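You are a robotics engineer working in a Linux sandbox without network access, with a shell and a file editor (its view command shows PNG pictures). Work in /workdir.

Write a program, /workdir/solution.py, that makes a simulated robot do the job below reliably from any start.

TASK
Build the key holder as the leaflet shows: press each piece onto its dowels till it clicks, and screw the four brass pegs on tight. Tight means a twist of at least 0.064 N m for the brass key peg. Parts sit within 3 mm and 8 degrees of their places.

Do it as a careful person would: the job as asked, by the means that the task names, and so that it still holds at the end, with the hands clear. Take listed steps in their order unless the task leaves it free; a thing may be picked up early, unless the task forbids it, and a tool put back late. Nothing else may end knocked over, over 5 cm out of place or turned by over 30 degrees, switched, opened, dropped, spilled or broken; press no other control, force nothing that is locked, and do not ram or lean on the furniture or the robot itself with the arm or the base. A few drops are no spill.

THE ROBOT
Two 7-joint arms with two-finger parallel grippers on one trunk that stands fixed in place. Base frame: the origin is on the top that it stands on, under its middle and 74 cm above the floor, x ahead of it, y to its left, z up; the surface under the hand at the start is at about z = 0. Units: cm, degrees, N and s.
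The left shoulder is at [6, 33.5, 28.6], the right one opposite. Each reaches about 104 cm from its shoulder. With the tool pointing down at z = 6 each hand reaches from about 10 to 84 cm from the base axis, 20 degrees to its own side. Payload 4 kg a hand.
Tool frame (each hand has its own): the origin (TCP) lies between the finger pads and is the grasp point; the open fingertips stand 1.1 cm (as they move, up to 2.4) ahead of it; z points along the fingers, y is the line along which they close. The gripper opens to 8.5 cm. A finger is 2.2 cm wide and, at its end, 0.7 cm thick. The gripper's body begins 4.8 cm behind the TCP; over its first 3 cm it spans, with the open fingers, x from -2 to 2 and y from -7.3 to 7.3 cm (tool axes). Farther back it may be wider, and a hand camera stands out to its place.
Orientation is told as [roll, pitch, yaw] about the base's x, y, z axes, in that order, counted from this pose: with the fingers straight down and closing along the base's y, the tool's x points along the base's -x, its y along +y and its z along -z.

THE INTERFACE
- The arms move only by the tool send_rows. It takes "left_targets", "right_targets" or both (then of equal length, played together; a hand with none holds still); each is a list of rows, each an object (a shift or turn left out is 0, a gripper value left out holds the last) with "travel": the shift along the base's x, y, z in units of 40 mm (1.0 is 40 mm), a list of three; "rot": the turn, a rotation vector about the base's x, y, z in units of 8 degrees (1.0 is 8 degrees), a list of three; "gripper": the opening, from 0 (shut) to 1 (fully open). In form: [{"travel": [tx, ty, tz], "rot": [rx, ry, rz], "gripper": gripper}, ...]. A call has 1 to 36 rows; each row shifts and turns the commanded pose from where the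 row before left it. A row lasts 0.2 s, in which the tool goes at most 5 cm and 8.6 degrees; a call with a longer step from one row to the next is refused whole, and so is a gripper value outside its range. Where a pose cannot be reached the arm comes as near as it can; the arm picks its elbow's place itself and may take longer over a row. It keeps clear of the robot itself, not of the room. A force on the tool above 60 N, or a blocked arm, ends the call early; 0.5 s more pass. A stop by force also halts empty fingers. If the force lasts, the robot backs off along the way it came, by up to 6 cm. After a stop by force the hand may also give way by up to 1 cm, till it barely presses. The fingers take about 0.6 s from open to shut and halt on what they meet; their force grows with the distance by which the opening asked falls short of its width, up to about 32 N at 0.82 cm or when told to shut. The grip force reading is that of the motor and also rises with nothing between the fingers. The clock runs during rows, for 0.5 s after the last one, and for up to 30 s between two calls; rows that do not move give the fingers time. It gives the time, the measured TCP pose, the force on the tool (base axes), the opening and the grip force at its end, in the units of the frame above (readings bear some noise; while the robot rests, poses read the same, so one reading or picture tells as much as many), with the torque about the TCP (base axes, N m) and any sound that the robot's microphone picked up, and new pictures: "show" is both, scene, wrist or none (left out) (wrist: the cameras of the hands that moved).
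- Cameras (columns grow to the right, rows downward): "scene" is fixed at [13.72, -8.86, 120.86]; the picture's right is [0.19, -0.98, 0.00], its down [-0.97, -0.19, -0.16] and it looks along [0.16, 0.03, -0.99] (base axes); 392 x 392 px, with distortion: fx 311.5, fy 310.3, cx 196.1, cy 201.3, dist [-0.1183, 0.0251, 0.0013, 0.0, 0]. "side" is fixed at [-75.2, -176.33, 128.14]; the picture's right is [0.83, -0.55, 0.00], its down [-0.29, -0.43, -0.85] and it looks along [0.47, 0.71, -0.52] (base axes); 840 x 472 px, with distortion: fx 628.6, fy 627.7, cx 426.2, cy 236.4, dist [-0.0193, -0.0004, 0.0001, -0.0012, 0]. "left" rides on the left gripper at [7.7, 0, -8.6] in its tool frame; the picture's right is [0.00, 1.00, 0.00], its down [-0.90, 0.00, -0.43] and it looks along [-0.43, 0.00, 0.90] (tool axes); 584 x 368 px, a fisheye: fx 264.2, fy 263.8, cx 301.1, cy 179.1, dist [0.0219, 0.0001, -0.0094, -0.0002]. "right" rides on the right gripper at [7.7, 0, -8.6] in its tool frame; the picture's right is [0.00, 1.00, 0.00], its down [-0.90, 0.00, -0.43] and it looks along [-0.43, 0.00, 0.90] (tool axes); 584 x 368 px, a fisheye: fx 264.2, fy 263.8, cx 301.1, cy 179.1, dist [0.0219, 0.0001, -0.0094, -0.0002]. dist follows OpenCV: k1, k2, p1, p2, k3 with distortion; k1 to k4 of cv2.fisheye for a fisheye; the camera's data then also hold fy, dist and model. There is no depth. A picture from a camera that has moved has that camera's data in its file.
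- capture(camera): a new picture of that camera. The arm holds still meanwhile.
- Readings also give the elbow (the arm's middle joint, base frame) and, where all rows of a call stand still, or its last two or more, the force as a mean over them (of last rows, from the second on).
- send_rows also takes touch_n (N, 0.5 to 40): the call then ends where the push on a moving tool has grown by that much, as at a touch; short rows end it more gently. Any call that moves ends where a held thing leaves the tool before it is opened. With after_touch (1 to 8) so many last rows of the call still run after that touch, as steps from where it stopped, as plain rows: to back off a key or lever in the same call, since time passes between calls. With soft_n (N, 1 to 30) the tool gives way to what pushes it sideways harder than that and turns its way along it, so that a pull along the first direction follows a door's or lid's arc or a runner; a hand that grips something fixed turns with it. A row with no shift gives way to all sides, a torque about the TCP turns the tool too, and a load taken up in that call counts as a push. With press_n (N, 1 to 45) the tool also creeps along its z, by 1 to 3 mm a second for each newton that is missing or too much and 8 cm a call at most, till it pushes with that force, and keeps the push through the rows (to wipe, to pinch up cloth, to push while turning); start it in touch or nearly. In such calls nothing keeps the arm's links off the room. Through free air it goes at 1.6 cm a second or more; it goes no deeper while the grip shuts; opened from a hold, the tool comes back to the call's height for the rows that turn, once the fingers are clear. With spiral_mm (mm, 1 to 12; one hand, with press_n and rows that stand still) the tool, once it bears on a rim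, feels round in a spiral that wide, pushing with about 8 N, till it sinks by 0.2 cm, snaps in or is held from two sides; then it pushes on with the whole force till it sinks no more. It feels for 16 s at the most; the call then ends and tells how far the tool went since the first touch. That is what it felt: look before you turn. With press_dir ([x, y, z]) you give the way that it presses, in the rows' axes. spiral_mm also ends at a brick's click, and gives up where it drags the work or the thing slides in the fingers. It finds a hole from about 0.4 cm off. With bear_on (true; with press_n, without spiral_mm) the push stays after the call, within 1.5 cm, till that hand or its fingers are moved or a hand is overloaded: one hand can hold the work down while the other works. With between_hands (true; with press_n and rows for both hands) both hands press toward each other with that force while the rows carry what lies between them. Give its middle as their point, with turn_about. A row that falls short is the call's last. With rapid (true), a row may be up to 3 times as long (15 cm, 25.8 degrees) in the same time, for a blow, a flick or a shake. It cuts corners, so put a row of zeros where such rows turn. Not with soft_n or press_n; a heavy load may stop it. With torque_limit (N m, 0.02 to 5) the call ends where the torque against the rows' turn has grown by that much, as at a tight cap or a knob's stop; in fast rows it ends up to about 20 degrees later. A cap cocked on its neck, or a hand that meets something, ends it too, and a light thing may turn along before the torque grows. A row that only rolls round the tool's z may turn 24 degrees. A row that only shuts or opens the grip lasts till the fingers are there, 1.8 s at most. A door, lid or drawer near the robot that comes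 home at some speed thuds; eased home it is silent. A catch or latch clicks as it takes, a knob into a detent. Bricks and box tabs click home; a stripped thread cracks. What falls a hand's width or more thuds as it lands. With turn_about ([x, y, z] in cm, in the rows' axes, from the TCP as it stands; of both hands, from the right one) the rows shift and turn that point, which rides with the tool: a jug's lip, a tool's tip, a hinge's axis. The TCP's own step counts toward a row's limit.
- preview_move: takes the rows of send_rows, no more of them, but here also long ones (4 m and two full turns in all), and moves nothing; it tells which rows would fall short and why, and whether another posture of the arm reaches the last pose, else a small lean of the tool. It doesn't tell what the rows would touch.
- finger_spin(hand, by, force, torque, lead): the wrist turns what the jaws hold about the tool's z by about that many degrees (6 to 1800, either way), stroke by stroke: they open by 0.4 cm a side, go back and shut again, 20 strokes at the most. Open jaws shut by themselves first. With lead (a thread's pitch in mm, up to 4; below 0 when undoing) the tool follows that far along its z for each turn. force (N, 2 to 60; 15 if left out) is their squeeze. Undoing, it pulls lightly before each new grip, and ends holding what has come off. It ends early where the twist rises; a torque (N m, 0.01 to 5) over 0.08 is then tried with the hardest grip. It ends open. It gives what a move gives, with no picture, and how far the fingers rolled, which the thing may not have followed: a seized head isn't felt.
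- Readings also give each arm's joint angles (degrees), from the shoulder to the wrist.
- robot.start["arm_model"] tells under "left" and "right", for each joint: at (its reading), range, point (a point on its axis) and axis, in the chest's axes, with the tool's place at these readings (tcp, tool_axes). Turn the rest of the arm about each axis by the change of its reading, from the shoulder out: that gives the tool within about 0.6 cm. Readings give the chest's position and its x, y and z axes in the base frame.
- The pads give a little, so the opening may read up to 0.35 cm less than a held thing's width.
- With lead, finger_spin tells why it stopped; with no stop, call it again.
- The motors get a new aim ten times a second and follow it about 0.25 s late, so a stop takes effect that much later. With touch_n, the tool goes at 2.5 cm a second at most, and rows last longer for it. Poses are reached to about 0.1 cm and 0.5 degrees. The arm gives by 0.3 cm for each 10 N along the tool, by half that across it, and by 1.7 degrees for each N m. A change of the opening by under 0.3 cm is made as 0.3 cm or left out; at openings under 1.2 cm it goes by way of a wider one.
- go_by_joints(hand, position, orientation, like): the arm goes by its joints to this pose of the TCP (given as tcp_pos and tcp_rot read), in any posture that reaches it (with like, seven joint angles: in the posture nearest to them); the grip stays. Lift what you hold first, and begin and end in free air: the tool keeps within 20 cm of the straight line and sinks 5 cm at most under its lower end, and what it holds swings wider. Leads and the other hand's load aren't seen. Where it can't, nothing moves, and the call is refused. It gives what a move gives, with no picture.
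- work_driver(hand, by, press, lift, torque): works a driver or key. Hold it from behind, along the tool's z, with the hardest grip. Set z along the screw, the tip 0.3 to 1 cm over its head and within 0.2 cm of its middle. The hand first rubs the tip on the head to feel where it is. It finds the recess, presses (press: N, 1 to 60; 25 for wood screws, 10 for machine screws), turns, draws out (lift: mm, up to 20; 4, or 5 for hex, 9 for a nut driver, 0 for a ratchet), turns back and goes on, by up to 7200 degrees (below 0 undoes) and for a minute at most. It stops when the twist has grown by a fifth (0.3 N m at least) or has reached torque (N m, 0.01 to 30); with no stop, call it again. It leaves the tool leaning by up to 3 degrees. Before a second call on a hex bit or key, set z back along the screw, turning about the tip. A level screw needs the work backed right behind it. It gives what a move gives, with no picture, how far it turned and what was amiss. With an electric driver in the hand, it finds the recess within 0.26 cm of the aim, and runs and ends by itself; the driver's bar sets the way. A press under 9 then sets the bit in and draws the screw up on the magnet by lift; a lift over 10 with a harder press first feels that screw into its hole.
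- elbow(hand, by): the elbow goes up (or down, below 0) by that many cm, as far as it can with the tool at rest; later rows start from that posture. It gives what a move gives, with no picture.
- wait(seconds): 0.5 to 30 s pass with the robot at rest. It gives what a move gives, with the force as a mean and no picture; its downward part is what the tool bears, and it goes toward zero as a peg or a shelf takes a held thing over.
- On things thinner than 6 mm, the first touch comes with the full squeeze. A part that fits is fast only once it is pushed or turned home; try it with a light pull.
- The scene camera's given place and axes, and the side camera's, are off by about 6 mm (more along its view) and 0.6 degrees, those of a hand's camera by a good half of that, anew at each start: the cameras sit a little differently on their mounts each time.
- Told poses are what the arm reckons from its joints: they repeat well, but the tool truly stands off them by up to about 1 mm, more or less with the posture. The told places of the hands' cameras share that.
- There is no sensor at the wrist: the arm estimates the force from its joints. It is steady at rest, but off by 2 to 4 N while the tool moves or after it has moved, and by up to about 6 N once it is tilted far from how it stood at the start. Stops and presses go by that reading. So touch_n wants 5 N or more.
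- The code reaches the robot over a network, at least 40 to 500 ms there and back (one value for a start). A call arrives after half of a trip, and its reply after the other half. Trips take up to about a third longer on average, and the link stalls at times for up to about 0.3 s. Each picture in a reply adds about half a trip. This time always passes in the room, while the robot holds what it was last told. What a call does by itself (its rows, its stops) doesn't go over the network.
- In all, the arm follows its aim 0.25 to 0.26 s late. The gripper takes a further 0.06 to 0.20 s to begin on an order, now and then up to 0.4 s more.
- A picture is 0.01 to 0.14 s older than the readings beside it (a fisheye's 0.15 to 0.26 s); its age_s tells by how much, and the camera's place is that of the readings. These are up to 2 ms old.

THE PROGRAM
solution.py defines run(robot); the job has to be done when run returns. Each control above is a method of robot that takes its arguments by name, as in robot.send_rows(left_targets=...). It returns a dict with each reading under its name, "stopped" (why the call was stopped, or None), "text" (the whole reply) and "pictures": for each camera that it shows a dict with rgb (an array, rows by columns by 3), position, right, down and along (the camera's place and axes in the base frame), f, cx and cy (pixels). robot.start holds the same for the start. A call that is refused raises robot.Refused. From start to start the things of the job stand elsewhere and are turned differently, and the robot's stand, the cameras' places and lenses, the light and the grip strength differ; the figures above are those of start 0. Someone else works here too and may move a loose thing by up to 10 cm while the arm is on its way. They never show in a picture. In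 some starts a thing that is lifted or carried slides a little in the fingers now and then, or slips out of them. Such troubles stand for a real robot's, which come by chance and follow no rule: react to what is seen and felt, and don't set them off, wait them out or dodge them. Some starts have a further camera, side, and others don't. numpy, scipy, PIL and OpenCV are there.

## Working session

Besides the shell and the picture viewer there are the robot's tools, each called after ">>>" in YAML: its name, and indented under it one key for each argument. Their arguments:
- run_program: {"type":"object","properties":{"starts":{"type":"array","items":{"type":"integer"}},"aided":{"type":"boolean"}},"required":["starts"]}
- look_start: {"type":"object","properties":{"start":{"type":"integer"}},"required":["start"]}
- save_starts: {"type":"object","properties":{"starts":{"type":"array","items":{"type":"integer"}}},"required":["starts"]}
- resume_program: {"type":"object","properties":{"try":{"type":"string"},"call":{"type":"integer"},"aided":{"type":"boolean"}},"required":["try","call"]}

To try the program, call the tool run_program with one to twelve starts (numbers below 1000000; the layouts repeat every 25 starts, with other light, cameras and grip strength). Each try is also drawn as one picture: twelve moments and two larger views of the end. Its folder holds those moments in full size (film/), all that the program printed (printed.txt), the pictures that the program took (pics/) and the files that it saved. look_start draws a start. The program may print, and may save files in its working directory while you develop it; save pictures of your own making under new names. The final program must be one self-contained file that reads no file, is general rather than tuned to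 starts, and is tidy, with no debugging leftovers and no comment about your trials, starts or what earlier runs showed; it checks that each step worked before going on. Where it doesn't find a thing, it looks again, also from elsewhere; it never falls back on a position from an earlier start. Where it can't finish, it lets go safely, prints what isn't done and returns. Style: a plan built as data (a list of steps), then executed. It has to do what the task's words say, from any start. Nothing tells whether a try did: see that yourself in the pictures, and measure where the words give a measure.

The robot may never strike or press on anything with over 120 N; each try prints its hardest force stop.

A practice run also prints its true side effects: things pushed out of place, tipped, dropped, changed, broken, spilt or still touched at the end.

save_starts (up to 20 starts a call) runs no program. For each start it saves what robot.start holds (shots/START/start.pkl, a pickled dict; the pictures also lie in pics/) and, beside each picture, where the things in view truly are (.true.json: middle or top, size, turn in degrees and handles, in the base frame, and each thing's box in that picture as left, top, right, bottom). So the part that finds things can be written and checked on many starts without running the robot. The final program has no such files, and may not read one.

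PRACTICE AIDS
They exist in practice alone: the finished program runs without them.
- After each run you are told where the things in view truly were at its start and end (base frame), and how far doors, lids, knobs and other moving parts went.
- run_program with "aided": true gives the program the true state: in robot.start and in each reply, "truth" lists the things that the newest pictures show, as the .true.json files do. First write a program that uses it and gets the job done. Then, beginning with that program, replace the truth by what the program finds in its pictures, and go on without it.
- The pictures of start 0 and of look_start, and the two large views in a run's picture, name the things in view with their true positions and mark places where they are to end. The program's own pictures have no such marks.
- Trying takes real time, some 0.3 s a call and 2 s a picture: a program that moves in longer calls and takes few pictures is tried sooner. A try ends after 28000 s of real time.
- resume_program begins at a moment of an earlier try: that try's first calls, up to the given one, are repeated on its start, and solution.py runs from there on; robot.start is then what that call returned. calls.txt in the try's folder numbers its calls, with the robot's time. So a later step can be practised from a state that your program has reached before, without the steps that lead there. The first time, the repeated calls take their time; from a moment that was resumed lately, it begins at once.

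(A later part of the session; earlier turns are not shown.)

```bash
cd /workdir; grep -v "Trying again, as there is no room\|no hand can get" runs/013_start4/notes.txt | cut -c1-175 | sed 's/  */ /g'
```

```text
 36 c25 p9 board [25.51 5.93] -90.05931673376756 (array([-67., -33.]), array([68., 49.])) [array([ 0.22, 0.3 , -0.36, 0.12, -0.39, -0.18]), array([ 0.21, 0.08, 0.01, -0.
 93 c53 p16 PRINT Looking from elsewhere: the left hand finds no free way.
 93 c53 p16 PRINT Looking from elsewhere: the left hand finds no free way.
 121 c67 p20 survey 16 [0, 1, 2, 'leaflet', 'board', (8, 7)] ['mort 0.59']
 143 c70 p21 sight window True [ 0.15 0.08 -0. ]
 150 c75 p22 sight window True [0.01 0.01 0. ]
 156 c80 p23 sight window True [-0.02 -0. 0. ]
 169 c86 p24 sight window True [-0.23 0.11 0. ]
 169 c86 p24 take window fit left at [ 23.37 -34.36 0.8 ] r70 t118 l0 w4.20 -> [39.1 -2.48 2. ] t227 c4.9
 175 c89 p24 grip w4.22 F31
 188 c95 p25 line_up held [-0.19 0.12 0. -0. 0. -0.29] miss [ 0.11 -0.08 1.21 0.2 0.02 0.29]
 188 c95 p25 fits ['0.85/0.83', '0.90/0.83', '0.90/0.83', '0.89/0.83', '0.46/0.84', '0.60/0.80', '0.84/0.50']
 198 c105 p25 lower h0.64 F [-0.4, 0.8, -0.1]
 204 c106 p25 HEARD snap
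 204 c106 p25 press {'press_n': 14, 'spiral_mm': 2.5} went [-0. -0.05 0.69] -0.60 F [-0.1, 0.8, 0.5] : SANK
 204 c106 p25 engage True
 207 c109 p26 seated True 0.91/1.00 [-0.07 -0.01 -0.12 -0. -0. -0.71]
 212 c112 p27 sight door True [-0.02 -0.06 0. ]
 212 c112 p27 take door fit left at [36.33 45.43 0.8 ] r33 t217 l0 w4.20 -> [30.5 -2.48 2. ] t235 c0.3
 221 c118 p27 grip w4.22 F30
 229 c123 p28 line_up held [-0.09 0.12 0. -0. 0. -0.07] miss [ 0.15 -0.1 1.19 0.11 -0.05 -0.18]
 229 c123 p28 fits ['0.88/0.76', '0.93/0.76', '0.66/0.76', '0.93/0.76', '0.55/0.72', '0.41/0.74', '0.87/0.65']
 238 c130 p28 lower h0.02 F [-0.6, 0.6, 0.4]
 241 c131 p28 HEARD snap
 241 c131 p28 press {'press_n': 14, 'spiral_mm': 2.5} went [-0.06 0.03 0.07] 0.10 F [-1.1, 0.9, -0.2] : SANK
 241 c131 p28 engage True
 244 c134 p29 seated True 0.90/1.00 [-0.04 -0. -0.06 0. -0. 0.35]
 255 c139 p30 sight brass peg True [ 0.13 -0.09 0. ]
 255 c139 p30 take brass peg set down right at [ 27.66 -24.81 0.95] r24 t114 l20 w2.00 -> [ 50.48 -30.1 1.7 ] t215 c7.2
 262 c142 p30 grip w2.01 F30
 277 c148 p30 set down
 283 c151 p31 sight brass peg True [-0.09 -0.12 -0. ]
 283 c151 p31 take brass peg fit right at [ 50.39 -30.22 1.7 ] r44 t183 l0 w2.00 -> [21.32 14.93 2.9 ] t117 c1.6
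 291 c156 p31 grip w1.98 F30
 299 c161 p32 line_up held [-0.21 -0.06 -0. -0. 0. 0.03] miss [-0.04 -0.08 1.23 -0.46 0.09 -0.58]
 299 c161 p32 fits ['0.74/0.76', '0.81/0.76', '0.81/0.76', '0.82/0.76', '0.63/0.71', '0.81/0.76', '0.86/0.27']
 309 c171 p32 lower h0.91 F [0.0, 2.9, 2.5]
 315 c172 p32 press {'press_n': 8, 'spiral_mm': 2.5} went [0.25 0.14 0.6 ] -0.10 F [-2.7, 1.4, 2.2] ): SANK
 315 c172 p32 engage True
 433 c192 p32 screwed True 1082.0 ['the twist at the wrist rose to']
 433 c193 p33 seated True 0.76/1.00 [-0.08 0.15 0.05 0. 0. -0.02]
 440 c196 p34 sight brass peg True [-0.08 0. 0. ]
 440 c196 p34 take brass peg set down right at [ 33.88 -44.14 0.95] r30 t108 l20 w2.00 -> [ 44.48 -27.09 1.7 ] t228 c7.6
 447 c199 p34 grip w2.01 F30
 462 c205 p34 set down
 468 c208 p35 sight brass peg True [-0.02 -0.18 0. ]
 468 c208 p35 take brass peg fit right at [ 44.46 -27.27 1.7 ] r39 t180 l0 w2.00 -> [21.32 8.93 2.9 ] t115 c1.4
 474 c211 p35 grip w2.01 F30
 482 c216 p36 line_up held [-0.19 -0.05 -0. -0. 0. -0.02] miss [ 0.14 -0.01 1.23 -0.01 -0.62 -0.19]
 482 c216 p36 fits ['0.79/0.79', '0.79/0.77', '0.80/0.77', '0.79/0.79', '0.61/0.72', '0.79/0.79', '0.79/0.43']
 493 c226 p36 lower h0.29 F [-0.5, 2.1, 1.0]
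 502 c227 p36 press {'press_n': 8, 'spiral_mm': 2.5} went [ 0.04 -0.12 0.07] 0.40 F [-0.8, 1.2, 0.9] ): SANK
 502 c227 p36 engage True
 611 c245 p36 screwed True 1048.0 ['the twist at the wrist rose to']
 611 c246 p37 seated True 0.83/1.00 [-0.01 -0.06 -0.12 0. -0. 0.28]
 620 c249 p38 sight brass peg True [ 0.01 -0.03 -0. ]
 620 c249 p38 take brass peg set down right at [ 21.68 -47.56 0.95] r21 t176 l12 w2.00 -> [ 38.45 -51.08 0.98] t160 c2.4
 626 c252 p38 grip w2.01 F30
 637 c258 p38 set down
 644 c261 p39 sight brass peg True [ 0.11 -0.09 0. ]
 644 c261 p39 take brass peg set down right at [ 51.28 -44.26 0.95] r45 t345 l20 w2.00 -> [ 56.47 -36.1 1.7 ] t207 c11.6
 650 c264 p39 grip w2.01 F30
 664 c270 p39 set down
 669 c273 p40 sight brass peg True [-0.18 -0.05 -0. ]
 669 c273 p40 take brass peg fit right at [ 56.29 -36.16 1.7 ] r50 t175 l0 w2.00 -> [21.31 2.93 2.9 ] t127 c1.0
 676 c277 p40 grip w1.98 F30
 685 c282 p41 line_up held [-0.24 -0.05 0. -0. 0. 0.09] miss [ 0.15 0.02 1.12 -0.61 0.25 -0.2 ]
 685 c282 p41 fits ['0.80/0.76', '0.83/0.74', '0.83/0.74', '0.83/0.74', '0.62/0.76', '0.83/0.76', '0.87/0.50']
 696 c292 p41 lower h0.77 F [-0.9, 0.8, 0.5]
 700 c293 p41 press {'press_n': 8, 'spiral_mm': 2.5} went [-0.12 -0.23 0.57] -0.20 F [-1.2, 2.7, -0.8] ): SANK
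 700 c293 p41 engage True
 809 c311 p41 screwed True 1048.0 ['the twist at the wrist rose to']
 809 c312 p42 seated True 0.79/1.00 [-0.01 -0.03 -0.06 0. 0. 0.03]
 819 c315 p43 sight brass peg True [ 0.2 0.12 -0.03]
 819 c315 p43 take brass peg set down right at [ 38.66 -50.97 0.95] r36 t340 l20 w2.00 -> [ 38.45 -51.08 1.7 ] t222 c13.9
 825 c318 p43 grip w2.01 F30
 825 c319 p43 PREVIEW right hand would fall short: row 3, 4, 5, 6, 7, 8 (row 3: joint 4 at its end (1 is at the shoulder); short by 0.1 cm and 4.0 degrees; another posture of 
 825 c320 p43 PREVIEW right hand would fall short: row 3, 4, 5, 6, 7, 8 (row 3: joint 4 at its end (1 is at the shoulder); short by 0.1 cm and 8.0 degrees; another posture of 
 840 c326 p43 set down
 846 c329 p44 sight brass peg True [-0.04 -0.11 0. ]
 846 c329 p44 take brass peg fit right at [ 38.42 -51.2 1.7 ] r37 t174 l0 w2.00 -> [21.3 -3.07 2.9 ] t123 c0.5
 853 c333 p44 grip w2.01 F30
 862 c338 p45 line_up held [-0.22 -0.05 -0. -0. 0. 0.02] miss [ 0.17 -0.03 1.08 -0.38 0.12 -0.21]
 862 c338 p45 fits ['0.79/0.80', '0.81/0.79', '0.55/0.71', '0.81/0.80', '0.57/0.75', '0.80/0.78', '0.83/0.61']
 874 c348 p45 lower h0.17 F [-3.9, -1.2, 1.8]
 880 c349 p45 press {'press_n': 8, 'spiral_mm': 2.5} went [-0.16 0.03 0.01] 0.50 F [-1.8, -0.8, 1.5] ): SANK
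 880 c349 p45 engage True
 997 c369 p45 screwed True 1082.0 ['the twist at the wrist rose to']
 997 c370 p46 seated True 0.79/1.00 [ 0.01 -0.01 -0.02 0. 0. -0.02]
1003 c373 p47 sight sieve True [-0.08 -0.08 -0. ]
1003 c373 p47 take sieve fit right at [ 40.98 -37.75 0.8 ] r35 t156 l0 w3.80 -> [39.31 4.51 2. ] t228 c0.2
1010 c376 p47 grip w3.72 F29
1017 c381 p48 line_up held [-0.07 0.07 0. 0. -0. -0.03] miss [0.04 0.01 1.14 0.26 0.46 0.33]
1017 c381 p48 fits ['0.92/0.66', '0.92/0.66', '0.92/0.66', '0.93/0.61', '0.76/0.67', '0.46/0.68', '0.63/0.44']
1026 c388 p48 lower h0.07 F [-1.2, -0.4, 5.6]
1029 c389 p48 HEARD snap
1029 c389 p48 press {'press_n': 14, 'spiral_mm': 2.5} went [-0.03 -0.02 0.14] -0.10 F [-2.3, -1.4, 2.6] ): SANK
1029 c389 p48 engage True
1031 c392 p49 seated True 0.82/1.00 [-0.04 0. -0.1 -0. 0. 0.05]
1041 c397 p50 PRINT The pestle is not where it was.
1041 c397 p50 sight pestle False [0. 0. 0.]
1041 c397 p50 search pestle
1047 c403 p52 PRINT The pestle is not where it was.
1047 c403 p52 sight pestle False [0. 0. 0.]
1047 c403 p52 search pestle
1102 c434 p61 sight pestle True [-0.14 -0.06 -0. ]
1102 c434 p61 take pestle fit left at [56.96 40.71 0.9 ] r52 t170 l0 w1.50 -> [33.71 5.72 2.1 ] t224 c0.3
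1108 c437 p61 grip w1.52 F30
1117 c442 p62 line_up held [-0.15 0.12 -0. -0. -0. 0.18] miss [ 0.28 -0. 1.22 0.27 0.15 0.24]
1117 c442 p62 fits ['0.59/0.65', '0.60/0.63', '0.67/0.59', '0.59/0.67', '0.68/0.61', '0.52/0.60', '0.74/0.58']
1129 c452 p62 lower h0.03 F [0.6, 1.1, -0.3]
1131 c453 p62 HEARD snap
1131 c453 p62 press {'press_n': 14, 'spiral_mm': 2.5} went [-0.1 -0.09 0.12] -0.01 F [0.9, 1.3, -1.4] : SANK
1131 c453 p62 engage True
1134 c456 p63 seated True 0.80/1.00 [-0.07 0. -0.13 0. -0. -0.05]
1138 c459 p64 sight pot True [-0.04 -0.09 -0. ]
1138 c459 p64 take pot fit left at [43.6 36.77 1. ] r38 t214 l0 w2.60 -> [31.52 13.72 2.2 ] t307 c1.8
1143 c462 p64 grip w2.58 F29
1150 c467 p65 line_up held [ 0.02 0.04 0. 0. 0. -0.35] miss [-0.03 0.05 1.06 0.3 0.17 0.43]
1150 c467 p65 fits ['0.89/0.53', '0.91/0.54', '0.93/0.53', '0.93/0.53', '0.69/0.58', '0.78/0.50', '0.76/0.36']
1161 c477 p65 lower h0.55 F [1.4, 0.5, -0.6]
1163 c478 p65 HEARD snap
1163 c478 p65 press {'press_n': 14, 'spiral_mm': 2.5} went [ 0. -0.08 0.7 ] 0.00 F [0.9, -0.1, -0.4] : SANK
1163 c478 p65 engage True
1166 c481 p66 seated True 0.88/1.00 [ 0.01 -0.06 -0.14 0. -0. -0.77]
1171 c484 p67 sight mortar True [ 0.01 0.25 -0. ]
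1171 c484 p67 take mortar fit left at [57.96 33.3 1.1 ] r52 t290 l0 w3.80 -> [28.51 5.73 2.3 ] t49 c3.0
1178 c489 p67 grip w3.80 F30
1193 c495 p68 line_up held [ 0.08 0.09 -0. -0. -0. 0.44] miss [-0.14 0.06 1.08 0.48 0.62 -0.51]
1193 c495 p68 fits ['0.81/0.72', '0.90/0.71', '0.89/0.70', '0.89/0.71', '0.40/0.77', '0.71/0.72', '0.73/0.64']
1204 c505 p68 lower h0.61 F [0.2, 1.2, 0.0]
1212 c506 p68 press {'press_n': 14, 'spiral_mm': 2.5} went [0.04 0.08 0.89] -0.10 F [-0.1, 0.7, 1.2] : SANK
1212 c506 p68 engage True
1214 c507 p68 press {'press_n': 20} went [ 0.02 -0.01 0.4 ] 0.00 F [-2.4, 2.8, 17.0] 
1217 c509 p68 push_home
1225 c514 p68 HEARD snap
1225 c514 p68 press {'press_n': 32} went [ 0. -0.04 0.13] 0.00 F [-3.5, 5.4, 31.6] 
1226 c516 p69 seated True 0.91/0.84 [ 0.04 -0. -0.04 0. 0. 0.37]
1238 c521 p70 sight stove True [-0.02 -0.07 -0. ]
1238 c521 p70 take stove set down left at [21.26 48.77 1.1 ] r22 t231 l12 w6.00 -> [29.57 59.93 1.1 ] t169 c3.3
1244 c524 p70 grip w6.00 F30
1255 c530 p70 set down
1258 c533 p71 sight stove True [ 0.03 -0.06 0. ]
1258 c533 p71 take stove fit left at [29.6 59.87 1.1 ] r36 t169 l0 w6.00 -> [28.22 13.73 2.3 ] t221 c0.0
1263 c536 p71 grip w6.00 F29
1271 c541 p72 fits ['0.62/0.79', '0.77/0.79', '0.78/0.77', '0.77/0.79', '0.54/0.84', '0.60/0.75']
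1271 c541 p72 PRINT Trying again, as the stove does not sit in the fingers as it was taken.
1284 c548 p72 set down
1286 c551 p73 sight stove True [ 0.17 -0.01 -0. ]
1286 c551 p73 take stove fit left at [44.72 32.9 1.1 ] r39 t180 l0 w6.00 -> [28.22 13.73 2.3 ] t221 c4.0
1292 c554 p73 grip w6.00 F30
1298 c559 p74 line_up held [-0.14 0.12 -0. -0. -0. -0.11] miss [ 0.04 -0.11 1.13 -0.51 -0.11 -0.12]
1298 c559 p74 fits ['0.66/0.78', '0.68/0.77', '0.47/0.77', '0.67/0.77', '0.52/0.83', '0.51/0.75', '0.74/0.60']
1310 c569 p74 lower h0.04 F [1.3, 0.7, 0.3]
1313 c570 p74 HEARD snap
1313 c570 p74 press {'press_n': 14, 'spiral_mm': 2.5} went [-0.04 -0.05 0.13] -0.00 F [1.3, 0.0, 0.0] : SANK
1313 c570 p74 engage True
1316 c573 p75 seated True 0.86/1.00 [-0.08 0.03 -0.14 0. -0. -0.06]
1324 c578 p76 sight roof True [1.41 0. 0. ]
1324 c578 p76 take roof fit right at [ 36.84 -14.08 2. ] r40 t208 l0 w1.40 -> [42.31 5.91 3.2 ] t127 c1.4
1330 c582 p76 grip w1.41 F29
1330 c583 p76 PREVIEW right hand would fall short: row 6 (row 6: joint 7 at its end (1 is at the shoulder); short by 2.4 cm and 10.0 degrees; another posture of the arm reache
1330 c584 p76 PREVIEW right hand would fall short: row 10 (row 10: joint 6, 7 at its end (1 is at the shoulder); short by 5.8 cm and 0.0 degrees; another posture of the arm re
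1330 c585 p76 PREVIEW right hand would fall short: row 9 (row 9: joint 6, 7 at its end (1 is at the shoulder); short by 5.6 cm and 0.0 degrees; another posture of the arm reac
1330 c586 p76 PREVIEW right hand would fall short: row 7, 8 (row 7: joint 6, 7 at its end (1 is at the shoulder); short by 2.5 cm and 10.0 degrees; another posture of the arm 
1330 c587 p76 PREVIEW right hand would fall short: row 10, 11 (row 10: joint 6, 7 at its end (1 is at the shoulder); short by 6.0 cm and 0.0 degrees; another posture of the ar
1330 c588 p76 PREVIEW right hand would fall short: row 9, 10 (row 9: joint 6, 7 at its end (1 is at the shoulder); short by 6.0 cm and 0.0 degrees; another posture of the arm 
1330 c589 p76 PREVIEW right hand would fall short: row 9, 10, 11, 12, 13 (row 9: joint 6, 7 at its end (1 is at the shoulder); short by 0.4 cm and 3.0 degrees; another posture
1330 c589 p76 PRINT Trying again, as the right hand finds no free way.
1342 c596 p76 set down
1353 c601 p77 sight roof True [0.23 0.17 0. ]
1353 c601 p77 take roof fit left at [ 41.71 -17.91 2. ] r63 t261 l0 w1.40 -> [42.31 5.91 3.2 ] t143 c1.6
1358 c604 p77 grip w1.41 F30
1366 c609 p78 fits ['0.19/0.44', '0.57/0.50', '0.60/0.44', '0.57/0.50', '0.68/0.41', '0.44/0.61']
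1366 c609 p78 PRINT Trying again, as the roof does not sit in the fingers as it was taken.
1379 c616 p78 set down
1390 c621 p79 sight roof True [0.62 0.03 0. ]
1390 c621 p79 take roof fit right at [ 42.11 -18.06 2. ] r43 t215 l0 w1.40 -> [42.31 5.91 3.2 ] t299 c2.7
1397 c626 p79 grip w1.41 F30
1404 c631 p80 line_up held [-0.15 -0.11 -0. -0. 0. -0. ] miss [ 0.13 0.09 1.14 -0.2 0.13 -0.06]
1404 c631 p80 fits ['0.57/0.68', '0.56/0.68', '0.57/0.68', '0.57/0.67', '0.59/0.65', '0.53/0.68', '0.86/0.59']
1414 c641 p80 lower h0.76 F [-0.3, 2.2, 0.1]
1432 c642 p80 press {'press_n': 14, 'spiral_mm': 2.5} went [-0.03 -0.16 0.19] 0.80 F [-1.8, 4.9, 5.3] 
1433 c643 p80 engage False
1436 c646 p81 line_up held [ 0.02 0.06 -0. 0. 0. -0.04] miss [-0.06 -0.01 1.19 -0.39 0.05 0.08]
1436 c646 p81 fits ['0.51/0.69', '0.56/0.67', '0.57/0.65', '0.54/0.67', '0.46/0.53', '0.55/0.69', '0.85/0.58']
1447 c656 p81 lower h0.57 F [-2.2, 2.7, -1.1]
1464 c657 p81 press {'press_n': 14, 'spiral_mm': 2.5} went [ 0.18 -0.13 0.22] 0.10 F [-2.9, 4.7, 6.8] 
1466 c658 p81 engage False
1466 c658 p81 PRINT Trying again, as the roof does not find its dowels.
1479 c665 p81 set down
1490 c670 p82 sight roof True [0.52 0.02 0. ]
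1490 c670 p82 take roof fit left at [ 42.01 -18.07 2. ] r64 t245 l0 w1.40 -> [42.31 5.91 3.2 ] t143 c3.5
1495 c673 p82 grip w1.41 F30
1502 c678 p83 fits ['0.24/0.42', '0.52/0.47', '0.53/0.48', '0.55/0.51', '0.40/0.41', '0.53/0.69']
1502 c678 p83 PRINT Trying again, as the roof does not sit in the fingers as it was taken.
1516 c685 p83 set down
1519 c688 p84 sight roof True [-1.49 0.55 0. ]
1519 c688 p84 take roof fit left at [43.05 33.46 2. ] r37 t162 l0 w1.40 -> [42.31 5.91 3.2 ] t140 c4.2
1524 c691 p84 grip w1.41 F29
1532 c696 p85 fits ['0.25/0.42', '0.83/0.47', '0.83/0.46', '0.83/0.47', '0.86/0.44', '0.54/0.48']
1532 c696 p85 PRINT Trying again, as the roof does not sit in the fingers as it was taken.
1544 c703 p85 set down
1556 c708 p86 sight roof True [-1.31 0.53 0. ]
1556 c708 p86 take roof fit right at [ 40.18 -17.56 2. ] r38 t221 l0 w1.40 -> [42.31 5.91 3.2 ] t124 c4.2
1562 c713 p86 grip w1.41 F30
1562 c714 p86 PREVIEW right hand would fall short: row 7 (row 7: joint 6, 7 at its end (1 is at the shoulder); short by 1.9 cm and 9.0 degrees; another posture of the arm reac
1562 c715 p86 PREVIEW right hand would fall short: row 10 (row 10: joint 6, 7 at its end (1 is at the shoulder); short by 5.4 cm and 0.0 degrees; another posture of the arm re
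1562 c716 p86 PREVIEW right hand would fall short: row 9 (row 9: joint 6, 7 at its end (1 is at the shoulder); short by 5.3 cm and 0.0 degrees; another posture of the arm reac
1562 c717 p86 PREVIEW right hand would fall short: row 7, 8 (row 7: joint 6, 7 at its end (1 is at the shoulder); short by 2.0 cm and 10.0 degrees; another posture of the arm 
1562 c718 p86 PREVIEW right hand would fall short: row 10, 11 (row 10: joint 6, 7 at its end (1 is at the shoulder); short by 5.7 cm and 0.0 degrees; another posture of the ar
1562 c719 p86 PREVIEW right hand would fall short: row 10, 11 (row 10: joint 6, 7 at its end (1 is at the shoulder); short by 5.6 cm and 0.0 degrees; another posture of the ar
1562 c720 p86 PREVIEW right hand would fall short: row 10, 11, 12, 13, 14 (row 10: joint 6, 7 at its end (1 is at the shoulder); short by 1.1 cm and 8.0 degrees; another postu
1562 c720 p86 PRINT Trying again, as the right hand finds no free way.
1575 c727 p86 set down
1589 c733 p87 sight roof True [-0.21 0.08 0. ]
1589 c733 p87 take roof fit left at [ 41.27 -18.01 2. ] r61 t73 l0 w1.40 -> [42.31 5.91 3.2 ] t316 c4.6
1593 c736 p87 grip w1.41 F30
1606 c742 p88 line_up held [-0.1 0.03 -0. 0. 0. 0.12] miss [ 0.13 0.09 1.14 -0.09 0.14 0.04]
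1606 c742 p88 fits ['0.81/0.53', '0.77/0.54', '0.79/0.53', '0.76/0.54', '0.79/0.50', '0.76/0.60', '0.80/0.76']
1613 c747 p88 lower h-0.02 F [-1.1, 2.1, 1.6]
1615 c748 p88 HEARD snap
1615 c748 p88 press {'press_n': 14, 'spiral_mm': 2.5} went [0.03 0.06 0.12] 0.10 F [-0.5, 1.6, -0.9] : SANK
1615 c748 p88 engage True
1617 c751 p89 seated True 0.91/0.85 [-0. 0.02 0.01 0. 0. -0.02]
1624 c754 p90 sight ledge True [-0.07 -0.11 0. ]
1624 c754 p90 take ledge fit left at [36.93 24.91 1.6 ] r36 t178 l0 w1.40 -> [25.51 5.93 2.8 ] t148 c1.6
1629 c757 p90 grip w1.41 F30
1636 c762 p91 line_up held [ 0.06 0.22 0. 0. -0. -0.06] miss [-0.13 -0.07 1.13 0.52 -0.09 0.36]
1636 c762 p91 fits ['0.75/0.50', '0.71/0.59', '0.78/0.58', '0.72/0.59', '0.83/0.52', '0.77/0.62', '0.85/0.55']
1645 c768 p91 lower h0.04 F [0.1, 0.9, 3.2]
1647 c769 p91 HEARD snap
1647 c769 p91 press {'press_n': 14, 'spiral_mm': 2.5} went [0.01 0. 0.11] 0.10 F [-0.2, 0.8, -1.2] : SANK
1647 c769 p91 engage True
1649 c772 p92 seated False 0.88/0.98 [ 0. -0.02 -0.53 -0. 0. -0.07]
1649 c772 p92 PRINT The ledge may not be home (True).
1663 c777 p93 sight shelf True [ 0.11 0.42 -0. ]
1663 c777 p93 take shelf hand over right at [21.45 35.68 0.7 ] r71 t266 l0 w2.60 c7.8
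1668 c780 p93 grip w2.58 F30
1668 c781 p93 PREVIEW right hand would fall short: row 7 (row 7: joint 6, 7 at its end (1 is at the shoulder); short by 0.4 cm and 1.0 degrees; another posture of the arm reac
1668 c782 p93 PREVIEW right hand would fall short: row 9, 10 (row 9: joint 6, 7 at its end (1 is at the shoulder); short by 0.8 cm and 3.0 degrees; another posture of the arm 
1668 c783 p93 PREVIEW right hand would fall short: row 8 (row 8: joint 6, 7 at its end (1 is at the shoulder); short by 0.6 cm and 1.0 degrees; another posture of the arm reac
1668 c784 p93 PREVIEW right hand would fall short: row 13 (row 13: joint 6, 7 at its end (1 is at the shoulder); short by 0.8 cm and 0.0 degrees; another posture of the arm re
1668 c785 p93 PREVIEW right hand would fall short: row 10, 11 (row 10: joint 6, 7 at its end (1 is at the shoulder); short by 0.6 cm and 2.0 degrees; another posture of the ar
1668 c786 p93 PREVIEW right hand would fall short: row 7 (row 7: joint 6, 7 at its end (1 is at the shoulder); short by 0.6 cm and 2.0 degrees; another posture of the arm reac
1668 c787 p93 PREVIEW right hand would fall short: row 10 (row 10: joint 6, 7 at its end (1 is at the shoulder); short by 1.0 cm and 0.0 degrees; another posture of the arm re
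1668 c788 p93 PREVIEW right hand would fall short: row 8 (row 8: joint 6, 7 at its end (1 is at the shoulder); short by 0.9 cm and 2.0 degrees; another posture of the arm reac
1668 c789 p93 PREVIEW right hand would fall short: row 13 (row 13: joint 6, 7 at its end (1 is at the shoulder); short by 1.0 cm and 0.0 degrees; another posture of the arm re
1668 c790 p93 PREVIEW right hand would fall short: row 11 (row 11: joint 6, 7 at its end (1 is at the shoulder); short by 1.2 cm and 0.0 degrees; another posture of the arm re
1668 c791 p93 PREVIEW right hand would fall short: row 7, 8 (row 7: joint 6, 7 at its end (1 is at the shoulder); short by 2.9 cm and 10.0 degrees; another posture of the arm 
1668 c792 p93 PREVIEW right hand would fall short: row 10, 11 (row 10: joint 6, 7 at its end (1 is at the shoulder); short by 4.5 cm and 20.0 degrees; another posture of the a
1668 c793 p93 PREVIEW right hand would fall short: row 8, 9 (row 8: joint 6, 7 at its end (1 is at the shoulder); short by 6.0 cm and 19.0 degrees; another posture of the arm 
1668 c794 p93 PREVIEW right hand would fall short: row 12, 13, 14 (row 12: joint 6, 7 at its end (1 is at the shoulder); short by 0.9 cm and 5.0 degrees; another posture of th
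1668 c795 p93 PREVIEW right hand would fall short: row 10, 11, 12 (row 10: joint 6, 7 at its end (1 is at the shoulder); short by 1.2 cm and 5.0 degrees; another posture of th
1677 c800 p93 PREVIEW right hand would fall short: row 2, 3 (row 2: joint 6, 7 at its end (1 is at the shoulder); short by 5.9 cm and 14.0 degrees; another posture of the arm 
1677 c801 p93 PREVIEW right hand would fall short: row 4, 5 (row 4: joint 6, 7 at its end (1 is at the shoulder); short by 0.4 cm and 2.0 degrees; another posture of the arm r
1677 c802 p93 PREVIEW right hand would fall short: row 3, 4, 5 (row 3: joint 6, 7 at its end (1 is at the shoulder); short by 10.6 cm and 23.0 degrees; another posture of the 
1677 c803 p93 PREVIEW right hand would fall short: row 3, 4 (row 3: joint 6, 7 at its end (1 is at the shoulder); short by 8.2 cm and 19.0 degrees; another posture of the arm 
1677 c804 p93 PREVIEW right hand would fall short: row 6 (row 6: joint 6, 7 at its end (1 is at the shoulder); short by 5.0 cm and 0.0 degrees; another posture of the arm reac
1677 c805 p93 PREVIEW right hand would fall short: row 2, 3, 4, 5 (row 2: joint 6, 7 at its end (1 is at the shoulder); short by 1.7 cm and 4.0 degrees; another posture of the
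1677 c805 p93 PRINT Trying again, as the hands cannot meet.
1677 c805 p93 PRINT Stopping, as the shelf could not be fitted.
```

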